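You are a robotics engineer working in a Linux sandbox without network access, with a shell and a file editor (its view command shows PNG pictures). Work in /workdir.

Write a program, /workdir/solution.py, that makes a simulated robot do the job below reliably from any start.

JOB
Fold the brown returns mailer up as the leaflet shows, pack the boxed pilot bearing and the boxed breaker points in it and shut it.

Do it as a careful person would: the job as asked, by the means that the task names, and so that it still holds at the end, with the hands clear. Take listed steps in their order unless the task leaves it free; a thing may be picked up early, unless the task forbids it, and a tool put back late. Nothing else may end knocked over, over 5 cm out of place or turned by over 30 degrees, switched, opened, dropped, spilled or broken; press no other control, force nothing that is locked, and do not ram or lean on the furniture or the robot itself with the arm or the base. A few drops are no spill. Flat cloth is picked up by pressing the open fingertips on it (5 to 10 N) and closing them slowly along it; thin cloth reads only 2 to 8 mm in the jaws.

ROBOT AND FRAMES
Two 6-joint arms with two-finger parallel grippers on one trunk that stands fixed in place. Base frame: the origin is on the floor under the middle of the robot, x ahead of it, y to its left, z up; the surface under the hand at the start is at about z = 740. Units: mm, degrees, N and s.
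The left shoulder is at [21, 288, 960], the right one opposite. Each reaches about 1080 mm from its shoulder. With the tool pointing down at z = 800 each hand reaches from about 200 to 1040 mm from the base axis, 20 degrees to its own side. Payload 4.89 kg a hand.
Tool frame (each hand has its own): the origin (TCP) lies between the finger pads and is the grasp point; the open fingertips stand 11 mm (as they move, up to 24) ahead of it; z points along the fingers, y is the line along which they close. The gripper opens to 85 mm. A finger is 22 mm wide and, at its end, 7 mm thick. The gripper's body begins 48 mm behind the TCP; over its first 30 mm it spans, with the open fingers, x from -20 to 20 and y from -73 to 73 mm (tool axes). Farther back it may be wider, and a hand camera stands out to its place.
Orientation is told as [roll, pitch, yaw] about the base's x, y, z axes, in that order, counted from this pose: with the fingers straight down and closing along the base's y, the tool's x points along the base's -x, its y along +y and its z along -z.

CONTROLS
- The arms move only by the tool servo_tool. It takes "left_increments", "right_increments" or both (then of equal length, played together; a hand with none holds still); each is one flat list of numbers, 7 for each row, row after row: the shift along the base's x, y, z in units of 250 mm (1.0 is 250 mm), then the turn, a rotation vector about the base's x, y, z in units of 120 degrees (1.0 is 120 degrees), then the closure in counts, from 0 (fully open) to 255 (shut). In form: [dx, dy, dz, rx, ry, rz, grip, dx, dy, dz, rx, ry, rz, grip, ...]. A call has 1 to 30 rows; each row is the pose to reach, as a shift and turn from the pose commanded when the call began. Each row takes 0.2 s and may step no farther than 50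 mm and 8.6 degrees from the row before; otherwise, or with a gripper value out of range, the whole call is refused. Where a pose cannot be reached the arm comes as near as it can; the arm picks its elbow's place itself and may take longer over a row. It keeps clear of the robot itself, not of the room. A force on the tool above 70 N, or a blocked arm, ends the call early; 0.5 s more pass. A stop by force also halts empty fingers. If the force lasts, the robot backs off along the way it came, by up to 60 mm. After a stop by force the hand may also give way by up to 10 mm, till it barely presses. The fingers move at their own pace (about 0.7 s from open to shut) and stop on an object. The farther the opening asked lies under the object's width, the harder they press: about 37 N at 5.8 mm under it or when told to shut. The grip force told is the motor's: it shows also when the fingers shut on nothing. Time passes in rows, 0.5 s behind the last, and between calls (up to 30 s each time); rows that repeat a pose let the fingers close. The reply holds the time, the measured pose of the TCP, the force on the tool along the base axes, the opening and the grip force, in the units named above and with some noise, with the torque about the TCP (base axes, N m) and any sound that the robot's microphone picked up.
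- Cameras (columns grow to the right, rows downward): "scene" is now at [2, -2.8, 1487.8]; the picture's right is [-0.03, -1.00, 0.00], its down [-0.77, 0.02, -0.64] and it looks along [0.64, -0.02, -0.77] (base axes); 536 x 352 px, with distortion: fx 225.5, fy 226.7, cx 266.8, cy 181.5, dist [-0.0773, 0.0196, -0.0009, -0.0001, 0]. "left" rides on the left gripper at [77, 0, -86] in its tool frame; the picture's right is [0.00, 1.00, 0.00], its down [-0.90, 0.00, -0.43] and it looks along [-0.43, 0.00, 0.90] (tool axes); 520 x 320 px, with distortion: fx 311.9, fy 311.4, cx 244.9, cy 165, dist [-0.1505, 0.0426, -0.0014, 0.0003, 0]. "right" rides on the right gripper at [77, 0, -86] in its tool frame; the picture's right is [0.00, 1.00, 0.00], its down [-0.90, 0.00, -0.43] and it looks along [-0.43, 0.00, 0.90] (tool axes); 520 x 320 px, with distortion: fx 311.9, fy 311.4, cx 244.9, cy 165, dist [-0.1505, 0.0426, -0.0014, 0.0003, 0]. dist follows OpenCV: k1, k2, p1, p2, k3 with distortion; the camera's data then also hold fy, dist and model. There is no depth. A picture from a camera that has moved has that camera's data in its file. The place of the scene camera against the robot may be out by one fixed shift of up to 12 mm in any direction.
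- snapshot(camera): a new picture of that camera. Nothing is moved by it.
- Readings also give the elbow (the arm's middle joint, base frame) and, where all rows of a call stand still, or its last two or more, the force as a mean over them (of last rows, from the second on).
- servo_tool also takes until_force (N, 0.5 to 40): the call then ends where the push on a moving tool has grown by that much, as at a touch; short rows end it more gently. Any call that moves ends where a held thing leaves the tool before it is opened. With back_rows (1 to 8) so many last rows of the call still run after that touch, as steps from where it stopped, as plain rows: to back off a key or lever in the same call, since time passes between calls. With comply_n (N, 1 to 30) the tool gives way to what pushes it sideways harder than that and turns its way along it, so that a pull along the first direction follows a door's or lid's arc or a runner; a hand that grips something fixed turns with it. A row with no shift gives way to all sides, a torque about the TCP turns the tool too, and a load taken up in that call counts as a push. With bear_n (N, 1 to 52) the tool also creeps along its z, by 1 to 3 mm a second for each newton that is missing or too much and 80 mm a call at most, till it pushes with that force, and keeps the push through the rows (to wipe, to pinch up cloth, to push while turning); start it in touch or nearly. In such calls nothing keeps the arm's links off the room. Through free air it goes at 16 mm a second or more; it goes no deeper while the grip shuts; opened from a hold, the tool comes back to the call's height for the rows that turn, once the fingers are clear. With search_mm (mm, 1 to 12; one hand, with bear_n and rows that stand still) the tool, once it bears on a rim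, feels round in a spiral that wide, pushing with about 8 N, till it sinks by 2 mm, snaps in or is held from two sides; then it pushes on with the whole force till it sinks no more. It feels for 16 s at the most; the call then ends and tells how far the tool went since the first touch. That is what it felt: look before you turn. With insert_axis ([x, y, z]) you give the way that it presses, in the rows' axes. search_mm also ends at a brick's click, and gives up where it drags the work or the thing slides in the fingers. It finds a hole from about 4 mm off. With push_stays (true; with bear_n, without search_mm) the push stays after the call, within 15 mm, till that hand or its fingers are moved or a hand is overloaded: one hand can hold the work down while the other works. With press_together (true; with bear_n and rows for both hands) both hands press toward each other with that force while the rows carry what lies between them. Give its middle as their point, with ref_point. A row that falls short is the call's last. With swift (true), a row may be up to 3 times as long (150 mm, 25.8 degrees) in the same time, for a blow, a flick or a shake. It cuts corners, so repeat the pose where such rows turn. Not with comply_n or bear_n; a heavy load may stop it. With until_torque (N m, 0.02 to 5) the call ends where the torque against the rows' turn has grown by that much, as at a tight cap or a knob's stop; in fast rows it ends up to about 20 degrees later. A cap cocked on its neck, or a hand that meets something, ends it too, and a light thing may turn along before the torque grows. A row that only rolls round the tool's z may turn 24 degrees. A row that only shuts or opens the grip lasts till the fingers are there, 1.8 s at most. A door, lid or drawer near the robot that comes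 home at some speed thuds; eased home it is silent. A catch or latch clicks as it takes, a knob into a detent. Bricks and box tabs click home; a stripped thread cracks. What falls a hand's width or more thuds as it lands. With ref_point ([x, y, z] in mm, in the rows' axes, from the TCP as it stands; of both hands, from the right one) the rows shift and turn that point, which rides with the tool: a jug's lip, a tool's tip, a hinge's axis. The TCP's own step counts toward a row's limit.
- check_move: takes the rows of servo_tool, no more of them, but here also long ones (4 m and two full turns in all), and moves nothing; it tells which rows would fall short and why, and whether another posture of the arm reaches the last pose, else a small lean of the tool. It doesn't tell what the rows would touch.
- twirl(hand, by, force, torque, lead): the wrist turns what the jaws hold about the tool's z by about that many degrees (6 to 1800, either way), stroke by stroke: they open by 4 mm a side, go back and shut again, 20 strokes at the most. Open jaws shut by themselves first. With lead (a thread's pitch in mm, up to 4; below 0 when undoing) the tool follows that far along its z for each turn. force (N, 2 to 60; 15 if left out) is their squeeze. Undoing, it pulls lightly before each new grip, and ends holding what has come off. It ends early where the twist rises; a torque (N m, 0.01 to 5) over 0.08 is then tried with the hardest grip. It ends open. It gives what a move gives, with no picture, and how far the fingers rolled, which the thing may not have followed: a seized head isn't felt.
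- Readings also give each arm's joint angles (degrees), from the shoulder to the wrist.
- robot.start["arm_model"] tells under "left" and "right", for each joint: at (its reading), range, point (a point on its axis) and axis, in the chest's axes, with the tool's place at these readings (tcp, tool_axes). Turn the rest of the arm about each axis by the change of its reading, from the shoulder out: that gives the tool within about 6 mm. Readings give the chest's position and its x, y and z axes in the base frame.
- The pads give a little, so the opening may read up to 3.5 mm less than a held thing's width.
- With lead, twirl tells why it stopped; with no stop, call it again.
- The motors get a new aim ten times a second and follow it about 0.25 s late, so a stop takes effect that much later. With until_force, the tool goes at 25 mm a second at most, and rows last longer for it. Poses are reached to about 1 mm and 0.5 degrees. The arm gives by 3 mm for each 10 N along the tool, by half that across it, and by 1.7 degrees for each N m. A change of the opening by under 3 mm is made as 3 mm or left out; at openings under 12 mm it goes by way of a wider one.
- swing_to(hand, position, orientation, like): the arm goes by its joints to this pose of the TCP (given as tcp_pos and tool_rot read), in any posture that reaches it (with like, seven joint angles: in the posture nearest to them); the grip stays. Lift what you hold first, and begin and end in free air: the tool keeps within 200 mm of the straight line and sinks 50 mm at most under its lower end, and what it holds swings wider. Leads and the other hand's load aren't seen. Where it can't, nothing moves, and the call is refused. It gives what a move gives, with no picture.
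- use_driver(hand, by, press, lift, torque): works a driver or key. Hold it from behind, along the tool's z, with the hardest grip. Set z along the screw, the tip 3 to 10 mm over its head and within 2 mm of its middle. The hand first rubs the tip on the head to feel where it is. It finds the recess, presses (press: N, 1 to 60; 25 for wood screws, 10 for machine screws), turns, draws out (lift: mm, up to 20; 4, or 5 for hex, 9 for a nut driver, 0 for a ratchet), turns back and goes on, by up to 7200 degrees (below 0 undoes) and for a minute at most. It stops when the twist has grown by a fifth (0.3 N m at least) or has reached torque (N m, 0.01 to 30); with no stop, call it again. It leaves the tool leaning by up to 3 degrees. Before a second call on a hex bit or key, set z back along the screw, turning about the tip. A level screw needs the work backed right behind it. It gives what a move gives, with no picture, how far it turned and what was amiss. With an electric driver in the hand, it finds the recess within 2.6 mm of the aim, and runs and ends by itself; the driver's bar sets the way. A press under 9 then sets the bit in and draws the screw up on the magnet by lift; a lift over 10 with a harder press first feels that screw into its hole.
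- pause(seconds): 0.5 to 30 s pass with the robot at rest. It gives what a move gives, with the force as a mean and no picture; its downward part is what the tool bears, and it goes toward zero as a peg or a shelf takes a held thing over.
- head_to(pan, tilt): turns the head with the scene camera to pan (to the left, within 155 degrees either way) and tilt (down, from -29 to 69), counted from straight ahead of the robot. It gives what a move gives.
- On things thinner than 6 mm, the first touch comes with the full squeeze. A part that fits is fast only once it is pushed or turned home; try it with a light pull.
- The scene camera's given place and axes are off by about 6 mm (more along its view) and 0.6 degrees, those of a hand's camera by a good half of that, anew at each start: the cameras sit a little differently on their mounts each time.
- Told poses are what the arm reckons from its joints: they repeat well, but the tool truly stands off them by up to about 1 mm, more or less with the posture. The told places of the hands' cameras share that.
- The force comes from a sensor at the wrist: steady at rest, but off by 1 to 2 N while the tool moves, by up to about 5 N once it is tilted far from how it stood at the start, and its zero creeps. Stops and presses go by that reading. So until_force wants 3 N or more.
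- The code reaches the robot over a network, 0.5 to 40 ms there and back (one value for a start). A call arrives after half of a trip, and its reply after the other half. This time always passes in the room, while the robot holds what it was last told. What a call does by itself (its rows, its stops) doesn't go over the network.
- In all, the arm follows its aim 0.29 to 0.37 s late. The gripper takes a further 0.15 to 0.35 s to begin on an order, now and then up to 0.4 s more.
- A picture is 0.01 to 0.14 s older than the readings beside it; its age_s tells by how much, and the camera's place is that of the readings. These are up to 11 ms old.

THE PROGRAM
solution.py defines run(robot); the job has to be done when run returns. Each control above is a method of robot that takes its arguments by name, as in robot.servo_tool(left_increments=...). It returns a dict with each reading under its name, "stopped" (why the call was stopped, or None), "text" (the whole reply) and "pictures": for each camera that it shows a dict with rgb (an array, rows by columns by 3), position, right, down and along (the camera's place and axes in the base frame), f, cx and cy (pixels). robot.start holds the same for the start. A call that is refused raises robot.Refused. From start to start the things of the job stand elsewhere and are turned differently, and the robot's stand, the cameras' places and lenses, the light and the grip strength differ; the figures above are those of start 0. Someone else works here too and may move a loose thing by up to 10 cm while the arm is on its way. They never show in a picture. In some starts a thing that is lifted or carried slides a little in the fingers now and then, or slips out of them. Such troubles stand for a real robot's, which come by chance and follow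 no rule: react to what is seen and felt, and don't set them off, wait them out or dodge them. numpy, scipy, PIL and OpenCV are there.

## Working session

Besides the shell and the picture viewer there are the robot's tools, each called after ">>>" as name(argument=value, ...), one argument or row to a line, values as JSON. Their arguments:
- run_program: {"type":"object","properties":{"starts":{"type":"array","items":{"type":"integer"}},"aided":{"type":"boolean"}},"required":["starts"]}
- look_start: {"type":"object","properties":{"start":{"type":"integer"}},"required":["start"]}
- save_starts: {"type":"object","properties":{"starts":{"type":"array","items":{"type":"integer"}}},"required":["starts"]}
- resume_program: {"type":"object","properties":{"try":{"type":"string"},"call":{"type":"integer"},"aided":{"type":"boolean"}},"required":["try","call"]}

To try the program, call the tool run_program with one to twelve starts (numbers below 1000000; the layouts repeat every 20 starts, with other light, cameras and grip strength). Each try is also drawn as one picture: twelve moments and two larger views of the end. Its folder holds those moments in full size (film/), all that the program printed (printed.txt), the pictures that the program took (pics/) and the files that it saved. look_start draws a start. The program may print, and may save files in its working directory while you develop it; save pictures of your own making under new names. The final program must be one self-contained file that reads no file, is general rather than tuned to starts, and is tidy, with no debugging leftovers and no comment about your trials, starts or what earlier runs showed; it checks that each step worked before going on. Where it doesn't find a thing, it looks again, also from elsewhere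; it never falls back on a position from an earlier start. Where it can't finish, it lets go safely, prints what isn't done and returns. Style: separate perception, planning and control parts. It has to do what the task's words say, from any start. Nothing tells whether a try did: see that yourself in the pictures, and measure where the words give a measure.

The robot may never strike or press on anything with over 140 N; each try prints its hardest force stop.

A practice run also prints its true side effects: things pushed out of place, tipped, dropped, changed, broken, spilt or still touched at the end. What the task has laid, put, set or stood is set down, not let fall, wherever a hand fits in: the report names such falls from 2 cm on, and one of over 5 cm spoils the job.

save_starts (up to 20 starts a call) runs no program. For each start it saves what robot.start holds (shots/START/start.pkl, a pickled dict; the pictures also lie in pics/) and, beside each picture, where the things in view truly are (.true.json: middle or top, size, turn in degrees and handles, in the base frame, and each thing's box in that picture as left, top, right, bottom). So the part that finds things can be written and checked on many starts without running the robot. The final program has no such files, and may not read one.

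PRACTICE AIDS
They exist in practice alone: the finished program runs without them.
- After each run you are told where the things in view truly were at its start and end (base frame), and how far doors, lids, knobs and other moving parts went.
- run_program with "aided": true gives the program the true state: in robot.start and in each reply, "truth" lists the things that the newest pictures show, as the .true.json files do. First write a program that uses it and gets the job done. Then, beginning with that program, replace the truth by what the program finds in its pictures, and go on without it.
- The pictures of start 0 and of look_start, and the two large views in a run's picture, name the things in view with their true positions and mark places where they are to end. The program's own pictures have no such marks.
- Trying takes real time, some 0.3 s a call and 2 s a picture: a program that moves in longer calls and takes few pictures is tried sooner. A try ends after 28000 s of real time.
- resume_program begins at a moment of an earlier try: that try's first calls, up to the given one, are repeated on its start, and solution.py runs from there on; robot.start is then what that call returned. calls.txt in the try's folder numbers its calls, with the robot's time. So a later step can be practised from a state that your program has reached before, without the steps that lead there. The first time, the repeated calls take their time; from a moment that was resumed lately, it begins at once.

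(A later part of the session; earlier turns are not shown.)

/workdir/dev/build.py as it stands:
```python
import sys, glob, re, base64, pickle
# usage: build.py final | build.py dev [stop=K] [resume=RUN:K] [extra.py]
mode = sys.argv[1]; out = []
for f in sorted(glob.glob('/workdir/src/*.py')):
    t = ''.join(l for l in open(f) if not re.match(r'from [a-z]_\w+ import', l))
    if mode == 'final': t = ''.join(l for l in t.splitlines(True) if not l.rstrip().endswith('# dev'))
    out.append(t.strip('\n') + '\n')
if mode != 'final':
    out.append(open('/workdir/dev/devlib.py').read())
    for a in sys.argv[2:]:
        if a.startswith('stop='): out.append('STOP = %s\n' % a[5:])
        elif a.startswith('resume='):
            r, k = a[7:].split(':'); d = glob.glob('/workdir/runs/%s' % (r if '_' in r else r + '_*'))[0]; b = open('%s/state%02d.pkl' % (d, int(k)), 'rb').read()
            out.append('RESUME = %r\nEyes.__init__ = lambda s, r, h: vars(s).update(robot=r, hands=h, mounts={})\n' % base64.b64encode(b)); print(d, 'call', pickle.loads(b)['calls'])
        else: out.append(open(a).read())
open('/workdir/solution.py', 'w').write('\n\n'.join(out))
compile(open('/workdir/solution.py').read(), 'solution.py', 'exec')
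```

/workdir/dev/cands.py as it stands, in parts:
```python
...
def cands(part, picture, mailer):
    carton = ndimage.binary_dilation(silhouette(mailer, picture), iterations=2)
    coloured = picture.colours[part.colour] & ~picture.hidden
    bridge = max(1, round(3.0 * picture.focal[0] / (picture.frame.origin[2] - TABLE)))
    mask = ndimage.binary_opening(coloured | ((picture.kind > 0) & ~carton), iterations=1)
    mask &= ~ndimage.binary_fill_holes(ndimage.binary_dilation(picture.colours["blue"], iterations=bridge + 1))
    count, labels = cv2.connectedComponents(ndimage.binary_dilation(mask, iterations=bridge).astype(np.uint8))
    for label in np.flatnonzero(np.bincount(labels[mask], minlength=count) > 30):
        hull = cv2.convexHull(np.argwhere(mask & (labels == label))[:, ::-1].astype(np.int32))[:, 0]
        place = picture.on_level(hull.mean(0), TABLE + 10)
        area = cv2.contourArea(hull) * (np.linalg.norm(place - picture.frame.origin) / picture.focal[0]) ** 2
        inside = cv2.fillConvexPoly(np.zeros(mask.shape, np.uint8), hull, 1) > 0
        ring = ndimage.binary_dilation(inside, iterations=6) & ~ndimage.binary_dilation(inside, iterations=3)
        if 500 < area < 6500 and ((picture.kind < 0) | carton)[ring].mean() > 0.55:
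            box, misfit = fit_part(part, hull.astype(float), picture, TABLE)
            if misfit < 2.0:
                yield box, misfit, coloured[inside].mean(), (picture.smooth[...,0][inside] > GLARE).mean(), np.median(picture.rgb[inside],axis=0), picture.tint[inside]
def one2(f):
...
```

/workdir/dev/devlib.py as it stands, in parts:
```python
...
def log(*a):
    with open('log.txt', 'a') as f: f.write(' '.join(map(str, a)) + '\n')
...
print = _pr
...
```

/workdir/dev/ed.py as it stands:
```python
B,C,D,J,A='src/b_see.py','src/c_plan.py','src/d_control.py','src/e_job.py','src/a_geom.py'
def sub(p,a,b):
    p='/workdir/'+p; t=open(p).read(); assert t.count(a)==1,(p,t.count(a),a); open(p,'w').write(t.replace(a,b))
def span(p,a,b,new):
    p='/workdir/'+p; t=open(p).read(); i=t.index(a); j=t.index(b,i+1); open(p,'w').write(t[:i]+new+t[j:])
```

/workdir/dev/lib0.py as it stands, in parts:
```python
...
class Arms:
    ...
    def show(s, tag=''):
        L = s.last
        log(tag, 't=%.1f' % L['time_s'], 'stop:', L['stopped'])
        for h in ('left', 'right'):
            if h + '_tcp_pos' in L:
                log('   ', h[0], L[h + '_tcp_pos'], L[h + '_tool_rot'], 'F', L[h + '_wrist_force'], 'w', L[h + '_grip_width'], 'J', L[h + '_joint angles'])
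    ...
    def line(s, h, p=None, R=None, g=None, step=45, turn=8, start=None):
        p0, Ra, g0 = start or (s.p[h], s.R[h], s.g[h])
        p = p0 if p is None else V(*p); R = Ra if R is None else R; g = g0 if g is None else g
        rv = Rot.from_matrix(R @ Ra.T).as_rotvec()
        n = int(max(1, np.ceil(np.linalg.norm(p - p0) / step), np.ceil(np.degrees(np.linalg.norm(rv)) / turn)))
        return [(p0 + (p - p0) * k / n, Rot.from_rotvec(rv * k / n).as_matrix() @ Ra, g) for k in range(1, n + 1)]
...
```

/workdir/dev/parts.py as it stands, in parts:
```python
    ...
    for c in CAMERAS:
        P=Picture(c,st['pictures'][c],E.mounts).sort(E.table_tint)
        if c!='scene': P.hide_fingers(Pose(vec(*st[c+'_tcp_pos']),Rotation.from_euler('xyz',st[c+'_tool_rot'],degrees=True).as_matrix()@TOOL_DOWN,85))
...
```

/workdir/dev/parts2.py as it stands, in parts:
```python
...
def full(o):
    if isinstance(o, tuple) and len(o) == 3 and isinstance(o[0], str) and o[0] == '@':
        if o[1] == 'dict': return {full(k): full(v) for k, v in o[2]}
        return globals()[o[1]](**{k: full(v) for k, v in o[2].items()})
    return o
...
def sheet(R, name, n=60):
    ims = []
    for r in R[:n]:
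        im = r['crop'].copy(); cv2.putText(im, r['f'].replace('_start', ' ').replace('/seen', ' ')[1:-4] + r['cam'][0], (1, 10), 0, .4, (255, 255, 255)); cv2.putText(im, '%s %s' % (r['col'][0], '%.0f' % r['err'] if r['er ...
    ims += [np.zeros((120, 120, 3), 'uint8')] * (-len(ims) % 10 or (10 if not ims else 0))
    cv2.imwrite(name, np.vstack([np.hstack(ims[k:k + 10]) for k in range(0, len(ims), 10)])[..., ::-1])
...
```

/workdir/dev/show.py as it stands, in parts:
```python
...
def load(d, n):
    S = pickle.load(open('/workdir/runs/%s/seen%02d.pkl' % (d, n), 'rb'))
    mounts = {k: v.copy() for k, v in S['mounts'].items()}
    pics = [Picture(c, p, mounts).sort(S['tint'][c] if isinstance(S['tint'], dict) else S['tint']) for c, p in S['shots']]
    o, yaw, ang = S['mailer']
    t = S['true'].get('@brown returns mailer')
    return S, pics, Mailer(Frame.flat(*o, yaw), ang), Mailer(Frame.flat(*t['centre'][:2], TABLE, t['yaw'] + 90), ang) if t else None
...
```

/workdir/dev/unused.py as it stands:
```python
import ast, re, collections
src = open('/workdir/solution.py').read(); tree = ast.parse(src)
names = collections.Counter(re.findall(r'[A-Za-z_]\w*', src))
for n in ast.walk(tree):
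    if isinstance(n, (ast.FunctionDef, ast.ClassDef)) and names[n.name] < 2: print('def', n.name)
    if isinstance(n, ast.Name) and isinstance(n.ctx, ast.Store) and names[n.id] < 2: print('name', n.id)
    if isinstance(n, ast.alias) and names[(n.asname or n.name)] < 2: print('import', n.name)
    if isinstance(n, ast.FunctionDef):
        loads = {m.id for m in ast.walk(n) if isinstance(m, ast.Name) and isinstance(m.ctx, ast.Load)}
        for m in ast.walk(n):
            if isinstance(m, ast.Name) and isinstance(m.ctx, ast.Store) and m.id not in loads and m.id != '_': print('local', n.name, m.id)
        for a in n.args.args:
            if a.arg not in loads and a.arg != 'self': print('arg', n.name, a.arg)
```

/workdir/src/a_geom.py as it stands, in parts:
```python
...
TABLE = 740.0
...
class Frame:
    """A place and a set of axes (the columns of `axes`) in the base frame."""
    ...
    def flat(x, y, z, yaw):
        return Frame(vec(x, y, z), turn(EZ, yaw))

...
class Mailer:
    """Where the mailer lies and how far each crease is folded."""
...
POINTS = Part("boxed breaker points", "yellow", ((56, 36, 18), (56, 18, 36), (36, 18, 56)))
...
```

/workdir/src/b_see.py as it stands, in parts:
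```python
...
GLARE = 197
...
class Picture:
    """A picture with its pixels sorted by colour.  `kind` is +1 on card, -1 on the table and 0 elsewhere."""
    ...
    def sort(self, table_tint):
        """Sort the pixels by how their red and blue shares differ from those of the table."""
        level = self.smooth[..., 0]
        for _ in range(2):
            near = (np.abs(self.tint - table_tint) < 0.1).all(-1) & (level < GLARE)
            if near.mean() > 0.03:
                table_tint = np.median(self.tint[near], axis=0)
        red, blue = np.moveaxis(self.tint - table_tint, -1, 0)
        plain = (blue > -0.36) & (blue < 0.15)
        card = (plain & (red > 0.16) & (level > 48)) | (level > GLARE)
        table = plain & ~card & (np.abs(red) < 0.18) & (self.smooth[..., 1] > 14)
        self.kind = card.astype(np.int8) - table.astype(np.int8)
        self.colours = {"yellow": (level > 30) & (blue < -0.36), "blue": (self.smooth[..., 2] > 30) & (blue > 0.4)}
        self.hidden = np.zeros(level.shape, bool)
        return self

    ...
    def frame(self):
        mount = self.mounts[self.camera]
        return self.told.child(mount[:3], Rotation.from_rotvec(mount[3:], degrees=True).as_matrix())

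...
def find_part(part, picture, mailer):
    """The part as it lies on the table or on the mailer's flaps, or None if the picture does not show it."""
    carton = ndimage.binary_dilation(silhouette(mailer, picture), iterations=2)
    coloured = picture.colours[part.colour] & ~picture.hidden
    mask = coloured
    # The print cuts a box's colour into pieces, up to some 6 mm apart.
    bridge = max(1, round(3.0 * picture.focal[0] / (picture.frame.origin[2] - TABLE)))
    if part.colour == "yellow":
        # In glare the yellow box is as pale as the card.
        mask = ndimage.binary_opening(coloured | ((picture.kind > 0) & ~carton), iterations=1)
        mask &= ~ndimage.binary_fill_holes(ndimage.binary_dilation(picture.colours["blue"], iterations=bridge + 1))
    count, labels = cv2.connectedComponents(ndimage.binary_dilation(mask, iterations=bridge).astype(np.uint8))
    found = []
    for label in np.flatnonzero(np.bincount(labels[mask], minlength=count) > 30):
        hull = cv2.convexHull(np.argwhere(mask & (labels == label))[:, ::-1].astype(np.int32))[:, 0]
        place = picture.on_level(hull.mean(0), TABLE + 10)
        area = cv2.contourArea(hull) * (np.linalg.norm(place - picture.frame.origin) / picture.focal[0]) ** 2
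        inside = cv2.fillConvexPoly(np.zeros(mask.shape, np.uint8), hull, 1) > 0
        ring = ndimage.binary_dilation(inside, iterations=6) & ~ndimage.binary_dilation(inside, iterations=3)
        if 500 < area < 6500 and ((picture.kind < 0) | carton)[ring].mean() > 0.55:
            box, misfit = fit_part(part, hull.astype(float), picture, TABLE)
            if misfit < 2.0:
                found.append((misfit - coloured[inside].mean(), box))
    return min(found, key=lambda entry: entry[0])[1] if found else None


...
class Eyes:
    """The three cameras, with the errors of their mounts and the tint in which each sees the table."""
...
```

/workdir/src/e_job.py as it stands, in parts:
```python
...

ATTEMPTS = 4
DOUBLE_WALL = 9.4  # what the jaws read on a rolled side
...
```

```bash
cd /workdir && cat > /tmp/an.py <<'EOF'
import pickle,numpy as np,sys,cv2,functools
R=pickle.load(open('/tmp/cands.pkl','rb'))
@functools.lru_cache(None)
def tint(d):
    return pickle.load(open('/workdir/runs/'+d.lstrip('/')+'/seen01.pkl','rb'))['tint']
im=np.full((600,700,3),255,'uint8')
X=lambda x:int(100+x*400); Y=lambda y:int(100-y*330)
for v in np.arange(-0.2,1.5,0.2): cv2.line(im,(X(v),0),(X(v),600),(220,)*3); cv2.putText(im,'%.1f'%v,(X(v),595),0,.4,(0,0,0))
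for v in np.arange(-1.4,0.3,0.2): cv2.line(im,(0,Y(v)),(700,Y(v)),(220,)*3); cv2.putText(im,'%.1f'%v,(0,Y(v)),0,.4,(0,0,0))
for r in R:
    if r['z']>=760 or 25<=r['err']<45: continue
    t=tint(r['f'].split('/')[0]); t=t[r['cam']] if isinstance(t,dict) else t
    l=np.log(r['rgb']+4); red=l[0]-l[1]-t[0]; blue=r['blue'][0]
    cv2.circle(im,(X(red),Y(blue)),2 if r['cam']=='scene' else 4,(0,160,0) if r['err']<25 else (0,0,255),1)
cv2.imwrite('/tmp/show.png',im)
EOF
python3 /tmp/an.py
```

```text
(no output)
```

View /tmp/show.png

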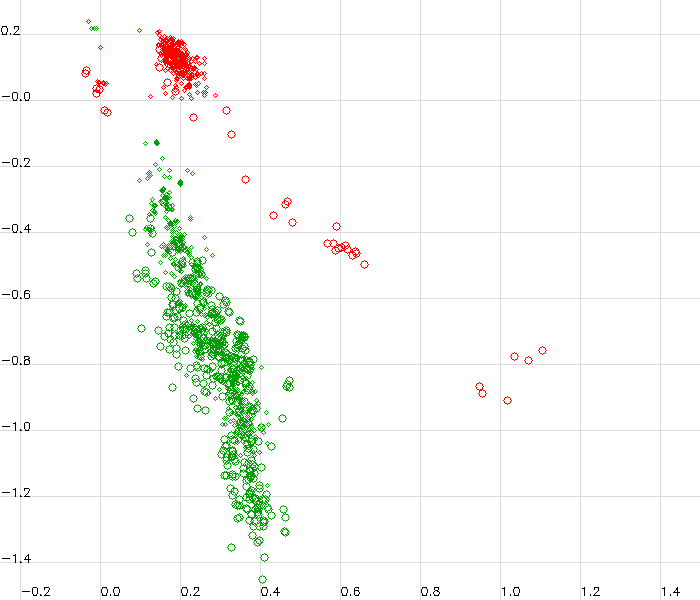

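```bash
cd /workdir && python3 - <<'EOF'
import sys; sys.path.insert(0,'dev')
from ed import *
sub(B,'''        self.colours = {"yellow": (level > 30) & (blue < -0.36), "blue": (self.smooth[..., 2] > 30) & (blue > 0.4)}
''','''        self.colours = {"yellow": (level > 30) & (blue < -0.36), "blue": (self.smooth[..., 2] > 30) & (blue > 0.4)}
        self.yellowish = blue < np.minimum(-0.08, 0.03 - red)
''')
sub(B,'''    mask = coloured
''','''    mask = tinged = coloured
''')
sub(B,'''        # In glare the yellow box is as pale as the card.
        mask = ndimage.binary_opening(coloured | ((picture.kind > 0) & ~carton), iterations=1)
''','''        # In glare the yellow box is nearly as pale as the card.
        tinged = picture.yellowish
        pale = (picture.kind > 0) & ~carton & (tinged | (picture.smooth[..., 0] > GLARE))
        mask = ndimage.binary_opening(coloured | pale, iterations=1)
''')
sub(B,'''        if 500 < area < 6500 and ((picture.kind < 0) | carton)[ring].mean() > 0.55:
''','''        if 500 < area < 6500 and tinged[inside].mean() > 0.2 and ((picture.kind < 0) | carton)[ring].mean() > 0.55:
''')
sub(J,'ATTEMPTS = 4','ATTEMPTS = 5')
EOF
sed -i 's/E.table_tint)/E.table_tints[c])/' dev/parts.py; time python3 dev/parts2.py 071 078 081 082
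```

```text
yellow scene n 561 in view 537 right 290 rough 109 false 0
yellow hand n 806 in view 399 right 249 rough 38 false 0
blue scene n 561 in view 537 right 334 rough 55 false 0
blue hand n 806 in view 418 right 256 rough 23 false 0
real	2m54.980s
user	5m38.686s
sys	0m5.163s
```

```bash
cd /workdir && grep -n "failures" src/e_job.py; sed -n 260,330p src/e_job.py
```

```text
26:        self.failures = 0
55:        for self.failures in range(ATTEMPTS):
57:                if self.failures and self.table:
215:        first = self.eyes.take("scene", *(SIDES if self.failures else ()))
308:            self.lift_edge("right", plan(), 13.0 + 1.5 * self.failures)
353:            self.lift_edge("left", plan(), 9.5 + 1.5 * self.failures)
398:        if self.holder != OTHER[side] or self.failures:
400:            self.watch(side, shapes=side_shapes(side) if self.failures else ())
508:        box = self.peek(part, "left") if self.failures else None
576:        if self.failures:
                hands.move({hand: [drag_pose(self.mailer, hand, 8)] for hand in SIDES})
                hands.move({hand: [drag_pose(self.mailer, hand, -4)] for hand in SIDES}, step=6, settle=1)
                st(self, 'pressed')  # dev
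                pressed = self.mailer
                self.look("left", "right")
                if self.mailer.frame.near(pressed.frame, 15, 8):
                    self.mailer, stroke = drag_stroke(pressed, x)
                    paths = {hand: [drag_pose(mailer, hand, -4) for mailer in stroke] for hand in SIDES}
                    hands.move(paths, step=14, settle=1, until_force=40.0)
                    st(self, 'dragged')  # dev
                hands.move({hand: [hands.pose[hand].backed(30)] for hand in SIDES})
        raise Trouble("the mailer does not come straight")

    # ---- folding -----------------------------------------------------------------------

    def lift_edge(self, hand, lift, push):
        """Press a pad against a flat flap's edge with `push` newtons, and raise the flap by it."""
        hands, deeper = self.hands, 0.0
        hands.go(hand, lift.beside.moved(20 * EZ))
        hands.go(hand, lift.beside, step=8, settle=2)
        idle = hands.force(hand)
        hands.go(hand, lift.bite, step=5, settle=2)
        for _ in range(3):
            missing = push - (hands.force(hand) - idle) @ lift.outward
            st(self, 'bite %.1f' % missing)  # dev
            if -2.5 < missing < 0.5:
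                break
            deeper = np.clip(deeper + missing / EDGE_STIFFNESS, -4.0, 7.0)
            hands.go(hand, lift.bite.moved(-deeper * lift.outward), step=5, settle=2)
        expect(missing < push / 2, "the pad found no hold on the edge")
        hands.go(hand, *[pose.moved(-deeper * lift.outward) for pose in lift.lift], step=9)
        st(self, 'lifted')  # dev
        hands.go(hand, *[pose.moved(-deeper * lift.outward) for pose in lift.release], step=12)

    def raise_front(self):
        hands = self.hands

        def plan():
            return edge_lift(self.mailer, "front", WALL, 30, 1, 80, 8)

        self.straighten()
        aimed = self.mailer
        pin = pin_pose(aimed, "left", (5, 20))
        hands.move({"left": [pin.moved(60 * EZ), pin.moved(8 * EZ)], "right": [plan().beside.moved(110 * EZ)]})
        hands.go("left", pin.moved(-15 * EZ), step=8, settle=2)
        self.look("right", shapes=self.sprung("front", 60))
        expect(self.mailer.frame.near(aimed.frame, 12, 5), "the mailer was moved")
        if self.mailer.angle("front") < 25:
            self.lift_edge("right", plan(), 13.0 + 1.5 * self.failures)
            self.note({"front": 35})
            hands.go("right", hands.pose["right"].backed(8))
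        self.grip_front("right", 48)
        hands.go("left", pin.moved(30 * EZ), pin.backed(130))
        self.bend_front(80)

    def raise_back(self):
        """Raise the back wall by its ear, and fold it so far over that it springs back to upright."""
        hands, ear = self.hands, "left back ear"
        if "back" in self.springy:
            self.let_go()
            self.watch("left", "right", shapes=self.sprung("back", 95))
        if self.mailer.angle("back") < 30:
            self.lift_back()
        else:
            grip = back_ear_grip(self.mailer, "left", self.mailer.angle("back"), self.mailer.angle(ear), 30)
            hands.go("left", grip.backed(60).moved(vec(0, 40, 60)), grip.backed(50))
            hands.enter("left", grip)
            hands.jaws(SHUT, "left")
            expect(self.gripping("left"), "the back ear was missed")
        mailer = self.mailer
        hands.go("left", *[overfold_grip(mailer, "left", a) for a in sweep(mailer.angle("back"), 140, 5)])
```

```bash
cd /workdir && time python3 dev/parts.py; python3 dev/build.py final; python3 dev/unused.py; awk 'length>120' solution.py; grep -n "# dev\|log(\|st(self\|truth\|open(" solution.py; wc -l solution.py; python3 -c "import ast;ast.parse(open('solution.py').read())"
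```

```text
2  scene:blue off 30 (52, 52, 19)
7  scene:blue off 27 (52, 52, 19) scene:yellow off 29 (56, 36, 18) right:yellow MISSED at [253.  72.]
10  right:yellow off 1 (56, 36, 18)
15  left:blue MISSED at [333. 213.]
19  scene:blue off 26 (52, 52, 19)
101  scene:yellow off 27 (56, 36, 18)
110  scene:blue off 30 (52, 52, 19) scene:yellow off 32 (56, 36, 18)
204
local search_mailer row
local search_mailer row
325:        logs = np.log(self.smooth + 4.0)
1731:        rest = part_rest(self.mailer, side, width)
1736:        rest = part_rest(self.mailer, side, width)
1836 solution.py
real	0m26.503s
user	0m36.433s
sys	0m0.735s
```

```bash
cd /workdir && python3 - <<'EOF'
import cv2,numpy as np
a=cv2.imread('shots/7/pics/000_right.png'); b=cv2.imread('shots/15/pics/000_left.png')
cv2.imwrite('/tmp/show.png',np.hstack([a,b]))
EOF
cp src/b_see.py /tmp/b_new.py; python3 - <<'EOF'
s=open('/tmp/b_new.py').read()
s=s.replace(" and tinged[inside].mean() > 0.2","").replace(" & (tinged | (picture.smooth[..., 0] > GLARE))","")
open('/workdir/src/b_see.py','w').write(s)
EOF
python3 dev/parts.py; cp /tmp/b_new.py src/b_see.py
```

```text
2  scene:blue off 30 (52, 52, 19)
7  scene:blue off 27 (52, 52, 19) scene:yellow off 29 (56, 36, 18)
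10  right:yellow off 1 (56, 36, 18)
15  left:blue MISSED at [333. 213.]
19  scene:blue off 26 (52, 52, 19)
101  scene:yellow off 27 (56, 36, 18)
106  right:yellow off 9 (56, 36, 18)
110  scene:blue off 30 (52, 52, 19) scene:yellow off 32 (56, 36, 18)
204
```

View /tmp/show.png

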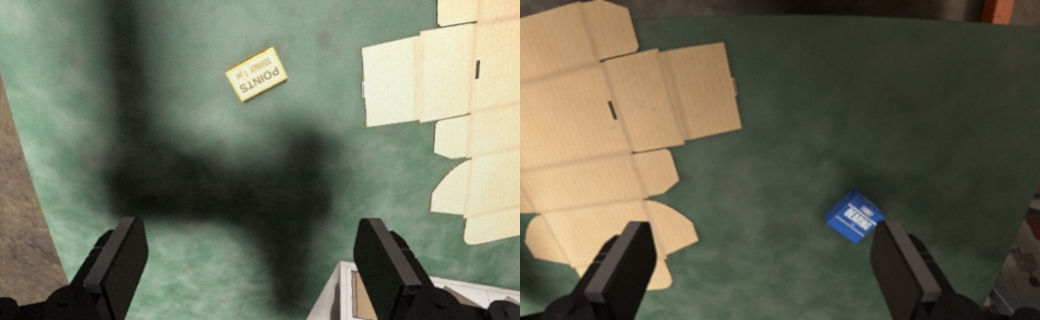

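```bash
cd /workdir && python3 - <<'EOF'
s=open('dev/cands.py').read()
s=s.replace("mask = ndimage.binary_opening(coloured | ((picture.kind > 0) & ~carton), iterations=1)","mask = ndimage.binary_opening(coloured | ((picture.kind > 0) & ~carton & (picture.yellowish | (picture.smooth[..., 0] > GLARE))), iterations=1)")
s=s.replace("yield box, misfit, coloured[inside].mean(),","yield box, misfit, picture.yellowish[inside].mean(),")
open('dev/cands.py','w').write(s)
EOF
time python3 dev/cands.py 070 071 078 081 082 061 056; cat > /tmp/an.py <<'EOF'
import pickle,numpy as np,sys
sys.path.insert(0,'/workdir/dev')
from parts2 import sheet
R=pickle.load(open('/tmp/cands.pkl','rb'))
for cam in ('scene','hand'):
    Q=[r for r in R if (r['cam']=='scene')==(cam=='scene') and r['z']<760]
    for name,S in (('true',[r for r in Q if r['err']<25]),('false',[r for r in Q if r['err']>=45])):
        print(cam,name,len(S))
        for k in ('ys','gs'):
            if S: print('   ',k,np.percentile([r[k] for r in S],[0,1,2,5,25,50,75,95,99,100]).round(2))
T=sorted([r for r in R if r['err']<25 and r['z']<760],key=lambda r:r['ys'])
print([(r['f'],r['cam'],float(round(r['ys'],2)),float(round(r['gs'],2))) for r in T[:10]])
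F=sorted([r for r in R if r['err']>=45 and r['z']<760],key=lambda r:-r['ys'])
print([(r['f'],r['cam'],float(round(r['ys'],2)),float(round(r['gs'],2))) for r in F[:10]])
sheet(T[:10]+F[:10],'/tmp/false.png')
EOF
python3 /tmp/an.py
python3 - <<'EOF'
import sys; sys.path.insert(0,'/workdir/dev')
from cands import *
class R: pass
st=pickle.load(open('/workdir/shots/7/start.pkl','rb')); r=R(); r.start=st; E=Eyes(r,None)
P=Picture('right',st['pictures']['right'],E.mounts).sort(E.table_tints['right'])
print(E.table_tints)
for c in cands(POINTS,P,Mailer(Frame.flat(2000,0,TABLE,0))): print(c[0].frame.origin,c[1:5])
print(P.rgb[60:90:3,240:270:5].astype(int).tolist()[3])
EOF
```

```text
1433
scene true 758
    ys [0.   0.32 0.51 0.68 0.98 1.   1.   1.   1.   1.  ]
    gs [0.   0.   0.   0.   0.4  0.59 0.7  0.89 1.   1.  ]
scene false 59
    ys [0. 0. 0. 0. 0. 0. 0. 0. 0. 0.]
    gs [0.59 0.6  0.61 0.67 0.85 0.91 0.94 0.98 1.   1.  ]
hand true 530
    ys [0.53 0.65 0.76 0.94 0.97 0.98 0.99 1.   1.   1.  ]
    gs [0.   0.   0.   0.   0.17 0.42 0.55 0.76 0.89 0.91]
hand false 32
    ys [0.   0.   0.   0.   0.   0.   0.03 0.14 0.19 0.19]
    gs [0.   0.   0.   0.   0.   0.   0.37 0.76 0.9  0.96]
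[('082_start172/seen09.pkl', 'scene', 0.0, 0.97), ('082_start172/seen12.pkl', 'scene', 0.0, 0.98), ('082_start172/seen13.pkl', 'scene', 0.0, 0.98), ('071_start154/seen11.pkl', 'scene', 0.19, 0.89), ('071_start154/seen14.pkl', 'scene', 0.21, 0.88), ('071_start154/seen07.pkl', 'scene', 0.21, 0.88), ('071_start151/seen11.pkl', 'scene', 0.24, 0.67), ('071_start154/seen08.pkl', 'scene', 0.25, 0.88), ('071_start151/seen05.pkl', 'scene', 0.37, 0.75), ('071_start151/seen09.pkl', 'scene', 0.38, 0.79)]
[('061_start119/seen37.pkl', 'left', 0.19, 0.0), ('056_start105/seen09.pkl', 'right', 0.18, 0.0), ('071_start150/seen20.pkl', 'right', 0.1, 0.0), ('056_start104/seen15.pkl', 'right', 0.07, 0.0), ('082_start175/seen17.pkl', 'right', 0.04, 0.0), ('070_start145/seen12.pkl', 'left', 0.03, 0.0), ('082_start176/seen12.pkl', 'right', 0.03, 0.0), ('082_start175/seen21.pkl', 'right', 0.03, 0.0), ('071_start148/seen15.pkl', 'left', 0.03, 0.0), ('061_start129/seen12.pkl', 'right', 0.02, 0.0)]
{'scene': array([-0.16083574, -0.18318439]), 'left': array([-0.13750267, -0.19949245]), 'right': array([-0.1434741 , -0.17120647])}
[ 635.81404971 -288.93108686  749.        ] (np.float64(0.4892742831695188), np.float64(0.18801353310778154), np.float64(0.8443692605123247), array([234., 230., 181.], dtype=float32))
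[[237, 236, 201], [243, 243, 211], [235, 232, 196], [219, 209, 159], [226, 222, 185], [237, 237, 209]]
real	4m31.185s
user	8m45.431s
sys	0m10.021s
```

```bash
cd /workdir && python3 - <<'EOF'
import sys; sys.path.insert(0,'dev')
from ed import *
sub(B,'tinged[inside].mean() > 0.2 and','tinged[inside].mean() > 0.05 and')
EOF
python3 dev/parts.py; python3 dev/build.py final; awk 'length>120' solution.py; cp solution.py dev/final_083.py; rm -rf dev/src_083; cp -r src dev/src_083; sed -n 1,300p solution.py
```

```text
2  scene:blue off 30 (52, 52, 19)
7  scene:blue off 27 (52, 52, 19) scene:yellow off 29 (56, 36, 18)
10  right:yellow off 1 (56, 36, 18)
15  left:blue MISSED at [333. 213.]
19  scene:blue off 26 (52, 52, 19)
101  scene:yellow off 27 (56, 36, 18)
110  scene:blue off 30 (52, 52, 19) scene:yellow off 32 (56, 36, 18)
204
"""Folds the returns mailer, packs the two boxed parts into it and shuts it."""
import re
from dataclasses import dataclass, field, replace
from functools import cached_property
from itertools import product, takewhile

import cv2
import numpy as np
from scipy import ndimage
from scipy.optimize import least_squares
from scipy.spatial import KDTree
from scipy.spatial.transform import Rotation

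# ======================================================================================
# Geometry (mm and degrees)
# ======================================================================================


def vec(*values):
    return np.array(values, float)


EX, EY, EZ = vec(1, 0, 0), vec(0, 1, 0), vec(0, 0, 1)
TOOL_DOWN = np.diag([-1.0, 1.0, -1.0])
SIDES = {"left": 1, "right": -1}
OTHER = {"left": "right", "right": "left"}
TABLE = 740.0


def unit(v):
    return v / np.linalg.norm(v)


def sind(angle):
    return np.sin(np.radians(angle))


def cosd(angle):
    return np.cos(np.radians(angle))


def wrap(angle, period=360.0):
    return (angle + period / 2) % period - period / 2


def turn(axis, angle):
    return Rotation.from_rotvec(unit(np.asarray(axis, float)) * np.radians(angle)).as_matrix()


def ramp(value, start, end):
    """0 up to `start`, 1 from `end` on, linear between."""
    return float(np.clip((value - start) / (end - start), 0.0, 1.0))


def sweep(start, end, step):
    """Values from just after `start` up to `end`, at most `step` apart."""
    count = max(1, int(np.ceil(abs(end - start) / step)))
    return np.linspace(start, end, count + 1)[1:]


@dataclass(frozen=True)
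class Frame:
    """A place and a set of axes (the columns of `axes`) in the base frame."""

    origin: np.ndarray
    axes: np.ndarray

    @staticmethod
    def flat(x, y, z, yaw):
        return Frame(vec(x, y, z), turn(EZ, yaw))

    @property
    def yaw(self):
        return float(np.degrees(np.arctan2(self.axes[1, 0], self.axes[0, 0])))

    def at(self, *point):
        return self.origin + self.axes @ vec(*point)

    def place(self, points):
        return self.origin + np.asarray(points, float) @ self.axes.T

    def local(self, points):
        return (np.asarray(points, float) - self.origin) @ self.axes

    def near(self, other, distance, angle, period=360.0):
        close = np.linalg.norm((self.origin - other.origin)[:2]) < distance
        return close and abs(wrap(self.yaw - other.yaw, period)) < angle

    def child(self, origin, axes):
        return Frame(self.place(origin), self.axes @ axes)


@dataclass(frozen=True)
class Pose:
    """A tool pose with the opening of the jaws."""

    position: np.ndarray
    axes: np.ndarray
    opening: float

    def moved(self, shift):
        return replace(self, position=self.position + shift)

    def backed(self, distance):
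        return self.moved(-distance * self.axes[:, 2])

    def opened(self, opening):
        return replace(self, opening=opening)


def tool_axes(pointing, camera_side):
    """Tool axes with the fingers along `pointing` and the camera toward `camera_side`."""
    z = unit(pointing)
    x = unit(camera_side - z * (camera_side @ z))
    return np.column_stack([x, np.cross(z, x), z])


def tip_length(opening):
    """How far the fingertips stand ahead of the TCP: the fingers swing on links."""
    return float(np.sqrt(57.5**2 - (opening / 2 - 5.7) ** 2) - 33.1)


def tip_pose(point, axes, opening, x=0.0, y=0.0):
    """The pose that puts the spot (x, y) of the fingertips' plane at `point`."""
    return Pose(point - axes @ vec(x, y, tip_length(opening)), axes, opening)


# --------------------------------------------------------------------------------------
# The mailer as a tree of hinged panels.  Mailer frame: origin on the table under the
# middle of the floor, X toward the lid, Y to the left.  Panel frame: origin on its
# crease, x from the crease to the free edge, z out of the face that ends up inside.
# --------------------------------------------------------------------------------------

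CARD = 3.0
HALF_DEPTH = 51.5
HALF_WIDTH = 88.3
WALL = 63.0
WALL_HALF = 84.9
WALL_TOP = 6.8
INNER_WALL = 61.5
EAR = 47.2
LID = 99.1
LID_HALF = 77.0
WING = 53.9
TUCK = 57.6


@dataclass(frozen=True)
class Panel:
    parent: str
    hinge: tuple
    heading: float
    outline: np.ndarray


def both_halves(half):
    """The outline whose half at y >= 0 is given, from the crease outward."""
    half = np.array(half, float)
    return np.vstack([half * [1, -1], half[::-1]])


def rounded(centre, radius, start, end, count=5):
    return [(centre[0] + radius * cosd(a), centre[1] + radius * sind(a)) for a in np.linspace(start, end, count)]


def build_panels():
    def flipped(points, sign):
        points = np.array(points, float) * [1, -sign]
        return points if sign < 0 else points[::-1]

    ear = [(0, 1.8), (41.2, 1.8), (EAR, 7.8), (EAR, 45.2), (23, 59.4), (0, 60.8)]
    wing = [(0, 3.4), (8, 4.4), (17, 7.9), (26, 13.9), (35, 21.7), (44, 32.5), (53, 45), (WING, 74.4), (0, 93.3)]
    notch = rounded((WALL, 0), 10, 90, 170)
    tuck = [(0, 72)] + rounded((TUCK - 20, 52), 20, 90, 0)
    panels = {
        "floor": Panel("", (0, 0), 0, both_halves([(-HALF_DEPTH, HALF_WIDTH), (HALF_DEPTH, HALF_WIDTH)])),
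        "front": Panel("floor", (-HALF_DEPTH, 0), 180, both_halves([(0, WALL_HALF), (WALL, WALL_HALF)] + notch)),
        "back": Panel("floor", (HALF_DEPTH, 0), 0, both_halves([(0, WALL_HALF), (WALL, WALL_HALF)])),
        "lid": Panel("back", (WALL, 0), 0, both_halves([(0, LID_HALF), (LID, LID_HALF)])),
        "tuck": Panel("lid", (LID, 0), 0, both_halves(tuck)),
    }
    for side, s in SIDES.items():
        panels[side + " front ear"] = Panel("front", (0, -s * WALL_HALF), -s * 90, flipped(ear, -s))
        panels[side + " back ear"] = Panel("back", (0, s * WALL_HALF), s * 90, flipped(ear, s))
        panels[side + " wing"] = Panel("lid", (0, s * LID_HALF), s * 90, flipped(wing, s))
        panels[side + " outer"] = Panel("floor", (0, s * HALF_WIDTH), s * 90, both_halves([(0, 52.6), (WALL, 52.6)]))
        panels[side + " top"] = Panel(side + " outer", (WALL, 0), 0, both_halves([(0, 48.4), (WALL_TOP, 48.4)]))
        panels[side + " inner"] = Panel(side + " top", (WALL_TOP, 0), 0, both_halves([(0, 48.4), (INNER_WALL, 45.6)]))
    return panels


PANELS = build_panels()
SLABS = {
    name: np.vstack([np.insert(panel.outline, 2, face * CARD / 2, axis=1) for face in (-1, 1)])
    for name, panel in PANELS.items()
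}


@dataclass(frozen=True)
class Mailer:
    """Where the mailer lies and how far each crease is folded."""

    frame: Frame
    angles: dict = field(default_factory=dict)

    def angle(self, name):
        return self.angles.get(name, 0.0)

    def folded(self, changes):
        return Mailer(self.frame, {**self.angles, **changes})

    def placed(self, x, y, yaw):
        return Mailer(Frame.flat(x, y, TABLE, yaw), self.angles)

    def outside(self, point):
        """How far a point lies beyond the walls, seen from above; below 0 within them."""
        return float((np.abs(self.frame.local(point)[:2]) - (HALF_DEPTH, HALF_WIDTH)).max())

    def panel(self, name):
        part = PANELS[name]
        if not part.parent:
            return self.frame.child(vec(0, 0, CARD / 2), np.eye(3))
        c, s = cosd(part.heading), sind(part.heading)
        ca, sa = cosd(self.angle(name)), sind(self.angle(name))
        axes = np.array([[c * ca, -s, -c * sa], [s * ca, c, -s * sa], [sa, 0.0, ca]])
        return self.panel(part.parent).child(vec(*part.hinge, 0), axes)


def bends(name, angles):
    """Shapes of the mailer that differ in one crease."""
    return [{name: angle} for angle in angles]


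def side_shape(side, outer, top, inner):
    return {side + " outer": outer, side + " top": top, side + " inner": inner}


def side_shapes(side):
    """The shapes that a side flap may have: rolled into a double wall, or sprung open."""
    curls = ((0, 0), (25, 0), (53, 30), (53, 55))
    sprung = [side_shape(side, outer, *curl) for outer in (0, 25, 50) for curl in curls]
    return [side_shape(side, 90, 90, 90), *sprung]


def rest_angle(folded_to):
    """Where a crease comes to rest after it has been folded so far."""
    return max(0.0, 0.6 * (folded_to - 15.0))


# --------------------------------------------------------------------------------------
# The parts and the table
# --------------------------------------------------------------------------------------


@dataclass(frozen=True)
class Part:
    """A boxed part: its colour and its sizes (length, width, height) on each face."""

    name: str
    colour: str
    stances: tuple


BEARING = Part("boxed pilot bearing", "blue", ((52, 52, 19), (52, 19, 52)))
POINTS = Part("boxed breaker points", "yellow", ((56, 36, 18), (56, 18, 36), (36, 18, 56)))
PARTS = (BEARING, POINTS)


@dataclass(frozen=True)
class Box:
    """A block about the origin of `frame`."""

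    frame: Frame
    size: tuple

    @property
    def corners(self):
        return self.frame.place(np.array(list(product((-0.5, 0.5), repeat=3))) * self.size)


CELL = 5.0
GRID = np.stack(np.meshgrid(np.arange(250, 1150, CELL), np.arange(-650, 651, CELL), TABLE, indexing="ij"), -1)[:, :, 0]


def grid_cell(points):
    return np.clip(np.rint((points - GRID[0, 0])[..., :2] / CELL).astype(int), 0, np.array(GRID.shape[:2]) - 1)


@dataclass(frozen=True)
class Table:
    """The table's front edge, where the leaflet begins, and each grid cell's distance from all that is not table."""

    front: float
    back: float
    room: np.ndarray


# ======================================================================================
# Perception: colours, outlines and the camera mounts
# ======================================================================================
```

>>> run_program(
  starts=[232,233,234,235,236,237,238,239,240,241,242,243],
  aided=false,
)

```text
start 232: the program ran to its end; ended at 453 s after 270 calls; force stops 0; side effects: none; picture: runs/083_start232/film.png
truly, at the start (base frame, mm): brown returns mailer middle [690.0, -28.0, 741.0], turned -60.0 degrees; boxed pilot bearing middle [730.0, 228.0, 749.0], turned 158.0 degrees; brown returns mailer inside top [693.0, -26.0, 743.0], turned -60.0 degrees; boxed breaker points middle [724.0, -306.0, 749.0], turned 77.0 degrees; brown returns mailer left inner wall middle [595.0, 135.0, 741.0], turned to -0.0 degrees (shut 90.0, open 0.0); brown returns mailer left wall top middle [612.0, 106.0, 741.0], turned to -0.0 degrees (shut 90.0, open 0.0); brown returns mailer left outer wall middle [630.0, 75.0, 741.0], turned to -0.0 degrees (shut 90.0, open 0.0); brown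 returns mailer left front ear middle [565.0, 24.0, 741.0], turned to -0.0 degrees (shut 90.0, open 0.0); brown returns mailer left back ear middle [706.0, 105.0, 741.0], turned to 0.0 degrees (shut 90.0, open 0.0); brown returns mailer right front ear middle [673.0, -162.0, 741.0], turned to -0.0 degrees (shut 90.0, open 0.0); brown returns mailer front wall middle [618.0, -70.0, 741.0], turned to 0.0 degrees (shut 90.0, open 0.0); brown returns mailer left lid wing middle [782.0, 140.0, 741.0], turned to 0.0 degrees (shut 90.0, open 0.0); brown returns mailer back wall middle [762.0, 13.0, 741.0], turned to -0.0 degrees (shut 90.0, open 0.0); brown returns mailer right outer wall middle [750.0, -132.0, 741.0], turned to -0.0 degrees (shut 90.0, open 0.0); brown returns mailer right wall top middle [767.0, -163.0, 741.0], turned to -0.0 degrees (shut 90.0, open 0.0); brown returns mailer right inner wall middle [784.0, -192.0, 741.0], turned to -0.0 degrees (shut 90.0, open 0.0)
truly, at the end (base frame, mm): brown returns mailer left wall top middle [575.0, 87.0, 804.0], turned to 91.8 degrees (shut 90.0, open 0.0); brown returns mailer right wall top middle [573.0, -83.0, 804.0], turned to 91.6 degrees (shut 90.0, open 0.0); brown returns mailer left lid wing middle [576.0, 79.0, 779.0], turned to 89.5 degrees (shut 90.0, open 0.0); brown returns mailer right lid wing middle [574.0, -76.0, 779.0], turned to 89.1 degrees (shut 90.0, open 0.0); brown returns mailer left outer wall middle [575.0, 90.0, 773.0], turned to 89.6 degrees (shut 90.0, open 0.0); brown returns mailer right outer wall middle [573.0, -87.0, 773.0], turned to 89.6 degrees (shut 90.0, open 0.0); brown returns mailer left inner wall middle [575.0, 83.0, 774.0], turned to 87.5 degrees (shut 90.0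, open 0.0); brown returns mailer right inner wall middle [573.0, -80.0, 774.0], turned to 87.7 degrees (shut 90.0, open 0.0); brown returns mailer lid middle [574.0, 2.0, 802.0], turned to 91.5 degrees (shut 90.0, open 0.0); brown returns mailer back wall middle [625.0, 1.0, 773.0], turned to 91.1 degrees (shut 90.0, open 0.0); brown returns mailer front wall middle [522.0, 2.0, 773.0], turned to 89.3 degrees (shut 90.0, open 0.0)
truly, parts that move: brown returns mailer left inner wall turns from 90 (shut) to 0 (open) degrees: -0 at the start, -0.1 to 109.4 on the way, 87.5 at the end; brown returns mailer left wall top turns from 90 (shut) to 0 (open) degrees: -0 at the start, -0 to 98.2 on the way, 91.8 at the end; brown returns mailer left outer wall turns from 90 (shut) to 0 (open) degrees: -0 at the start, -0 to 90.4 on the way, 89.6 at the end; brown returns mailer left front ear turns from 90 (shut) to 0 (open) degrees: -0 at the start, -0 to 170.4 on the way, 89.4 at the end; brown returns mailer left back ear turns from 90 (shut) to 0 (open) degrees: 0 at the start, -51.6 to 161.9 on the way, 89.4 at the end; brown returns mailer right front ear turns from 90 (shut) to 0 (open) degrees: -0 at the start, -0 to 170.7 on the way, 89.4 at the end; brown returns mailer front wall turns from 90 (shut) to 0 (open) degrees: 0 at the start, 0 to 90 on the way, 89.3 at the end; brown returns mailer left lid wing turns from 90 (shut) to 0 (open) degrees: 0 at the start, 0 to 168 on the way, 89.5 at the end
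The mailer is folded, packed and shut.

start 233: the program ran to its end; ended at 483 s after 286 calls; force stops 0; side effects: none; picture: runs/083_start233/film.png
truly, at the start (base frame, mm): brown returns mailer middle [524.0, -52.0, 741.0], turned -113.0 degrees; boxed pilot bearing middle [629.0, 281.0, 749.0], turned 53.0 degrees; brown returns mailer inside top [528.0, -54.0, 743.0], turned -113.0 degrees; boxed breaker points middle [570.0, -309.0, 749.0], turned -2.0 degrees; brown returns mailer left inner wall middle [597.0, 122.0, 741.0], turned to -0.0 degrees (shut 90.0, open 0.0); brown returns mailer left wall top middle [584.0, 90.0, 741.0], turned to -0.0 degrees (shut 90.0, open 0.0); brown returns mailer right lid wing middle [637.0, -208.0, 741.0], turned to 0.0 degrees (shut 90.0, open 0.0); brown returns mailer left outer wall middle [570.0, 58.0, 741.0], turned to -0.0 degrees (shut 90.0, open 0.0); brown returns mailer right back ear middle [558.0, -183.0, 741.0], turned to 0.0 degrees (shut 90.0, open 0.0); brown returns mailer left back ear middle [641.0, 15.0, 741.0], turned to 0.0 degrees (shut 90.0, open 0.0); brown returns mailer left front ear middle [490.0, 78.0, 741.0], turned to -0.0 degrees (shut 90.0, open 0.0); brown returns mailer tuck flap middle [747.0, -146.0, 741.0], turned to -0.0 degrees (shut 90.0, open 0.0); brown returns mailer lid middle [676.0, -116.0, 741.0], turned to -0.0 degrees (shut 90.0, open 0.0); brown returns mailer back wall middle [601.0, -85.0, 741.0], turned to -0.0 degrees (shut 90.0, open 0.0); brown returns mailer left lid wing middle [714.0, -24.0, 741.0], turned to 0.0 degrees (shut 90.0, open 0.0); brown returns mailer right wall top middle [464.0, -195.0, 741.0], turned to -0.0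 degrees (shut 90.0, open 0.0)
truly, at the end (base frame, mm): brown returns mailer left wall top middle [573.0, 89.0, 804.0], turned to 90.7 degrees (shut 90.0, open 0.0); brown returns mailer right wall top middle [574.0, -81.0, 804.0], turned to 92.4 degrees (shut 90.0, open 0.0); brown returns mailer left lid wing middle [575.0, 81.0, 779.0], turned to 91.2 degrees (shut 90.0, open 0.0); brown returns mailer right lid wing middle [575.0, -72.0, 779.0], turned to 90.6 degrees (shut 90.0, open 0.0); brown returns mailer left outer wall middle [573.0, 93.0, 773.0], turned to 89.6 degrees (shut 90.0, open 0.0); brown returns mailer right outer wall middle [574.0, -84.0, 773.0], turned to 89.6 degrees (shut 90.0, open 0.0); brown returns mailer left inner wall middle [573.0, 86.0, 774.0], turned to 88.6 degrees (shut 90.0, open 0.0); brown returns mailer right inner wall middle [574.0, -77.0, 774.0], turned to 86.9 degrees (shut 90.0, open 0.0); brown returns mailer lid middle [574.0, 4.0, 802.0], turned to 91.5 degrees (shut 90.0, open 0.0); brown returns mailer back wall middle [624.0, 5.0, 773.0], turned to 91.1 degrees (shut 90.0, open 0.0); brown returns mailer front wall middle [522.0, 4.0, 773.0], turned to 89.3 degrees (shut 90.0, open 0.0); mailer leaflet middle [966.0, -1.0, 873.0], turned -101.0 degrees
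truly, parts that move: brown returns mailer left inner wall turns from 90 (shut) to 0 (open) degrees: -0 at the start, -0 to 109.1 on the way, 88.6 at the end; brown returns mailer left wall top turns from 90 (shut) to 0 (open) degrees: -0 at the start, -0 to 98.1 on the way, 90.7 at the end; brown returns mailer right lid wing turns from 90 (shut) to 0 (open) degrees: 0 at the start, 0 to 169.4 on the way, 90.6 at the end; brown returns mailer left outer wall turns from 90 (shut) to 0 (open) degrees: -0 at the start, -0 to 90.4 on the way, 89.6 at the end; brown returns mailer right back ear turns from 90 (shut) to 0 (open) degrees: 0 at the start, -53.4 to 161.5 on the way, 89.4 at the end; brown returns mailer left back ear turns from 90 (shut) to 0 (open) degrees: 0 at the start, -50.6 to 160.5 on the way, 89.4 at the end; brown returns mailer left front ear turns from 90 (shut) to 0 (open) degrees: -0 at the start, -0 to 170.1 on the way, 89.4 at the end; brown returns mailer tuck flap turns from 90 (shut) to 0 (open) degrees: -0 at the start, -0.1 to 118.3 on the way, 88.1 at the end
The mailer is folded, packed and shut.

start 234: the program ran to its end; ended at 513 s after 301 calls; force stops 0; side effects: none; picture: runs/083_start234/film.png
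truly, at the start (base frame, mm): brown returns mailer middle [492.0, 24.0, 741.0], turned -108.0 degrees; boxed pilot bearing middle [566.0, 336.0, 749.0], turned 123.0 degrees; brown returns mailer inside top [496.0, 23.0, 743.0], turned -108.0 degrees; boxed breaker points middle [625.0, -239.0, 749.0], turned -26.0 degrees; brown returns mailer right lid wing middle [616.0, -122.0, 741.0], turned to 0.0 degrees (shut 90.0, open 0.0); brown returns mailer right back ear middle [536.0, -103.0, 741.0], turned to 0.0 degrees (shut 90.0, open 0.0); brown returns mailer right wall top middle [443.0, -123.0, 741.0], turned to -0.0 degrees (shut 90.0, open 0.0); brown returns mailer right outer wall middle [454.0, -90.0, 741.0], turned to -0.0 degrees (shut 90.0, open 0.0); brown returns mailer right inner wall middle [433.0, -155.0, 741.0], turned to -0.0 degrees (shut 90.0, open 0.0); brown returns mailer lid middle [648.0, -27.0, 741.0], turned to -0.0 degrees (shut 90.0, open 0.0); brown returns mailer back wall middle [571.0, -2.0, 741.0], turned to -0.0 degrees (shut 90.0, open 0.0); brown returns mailer tuck flap middle [722.0, -51.0, 741.0], turned to -0.0 degrees (shut 90.0, open 0.0); brown returns mailer left inner wall middle [551.0, 204.0, 741.0], turned to -0.0 degrees (shut 90.0, open 0.0); brown returns mailer right front ear middle [381.0, -52.0, 741.0], turned to -0.0 degrees (shut 90.0, open 0.0); brown returns mailer left wall top middle [540.0, 171.0, 741.0], turned to -0.0 degrees (shut 90.0, open 0.0); brown returns mailer left lid wing middle [679.0, 68.0, 741.0], turned to 0.0 degrees (shut 90.0, open 0.0)
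truly, at the end (base frame, mm): brown returns mailer left wall top middle [576.0, 87.0, 804.0], turned to 92.3 degrees (shut 90.0, open 0.0); brown returns mailer right wall top middle [572.0, -84.0, 804.0], turned to 91.8 degrees (shut 90.0, open 0.0); brown returns mailer left lid wing middle [578.0, 78.0, 779.0], turned to 90.7 degrees (shut 90.0, open 0.0); brown returns mailer left outer wall middle [577.0, 90.0, 773.0], turned to 89.6 degrees (shut 90.0, open 0.0); brown returns mailer right lid wing middle [574.0, -76.0, 779.0], turned to 89.7 degrees (shut 90.0, open 0.0); brown returns mailer left inner wall middle [576.0, 83.0, 774.0], turned to 87.1 degrees (shut 90.0, open 0.0); brown returns mailer right outer wall middle [572.0, -87.0, 773.0], turned to 89.6 degrees (shut 90.0, open 0.0); brown returns mailer right inner wall middle [573.0, -80.0, 774.0], turned to 87.5 degrees (shut 90.0, open 0.0); brown returns mailer lid middle [575.0, 1.0, 802.0], turned to 91.5 degrees (shut 90.0, open 0.0); brown returns mailer back wall middle [625.0, 0.0, 773.0], turned to 91.1 degrees (shut 90.0, open 0.0); brown returns mailer front wall middle [523.0, 3.0, 773.0], turned to 89.2 degrees (shut 90.0, open 0.0); mailer leaflet middle [962.0, 88.0, 873.0], turned -78.0 degrees
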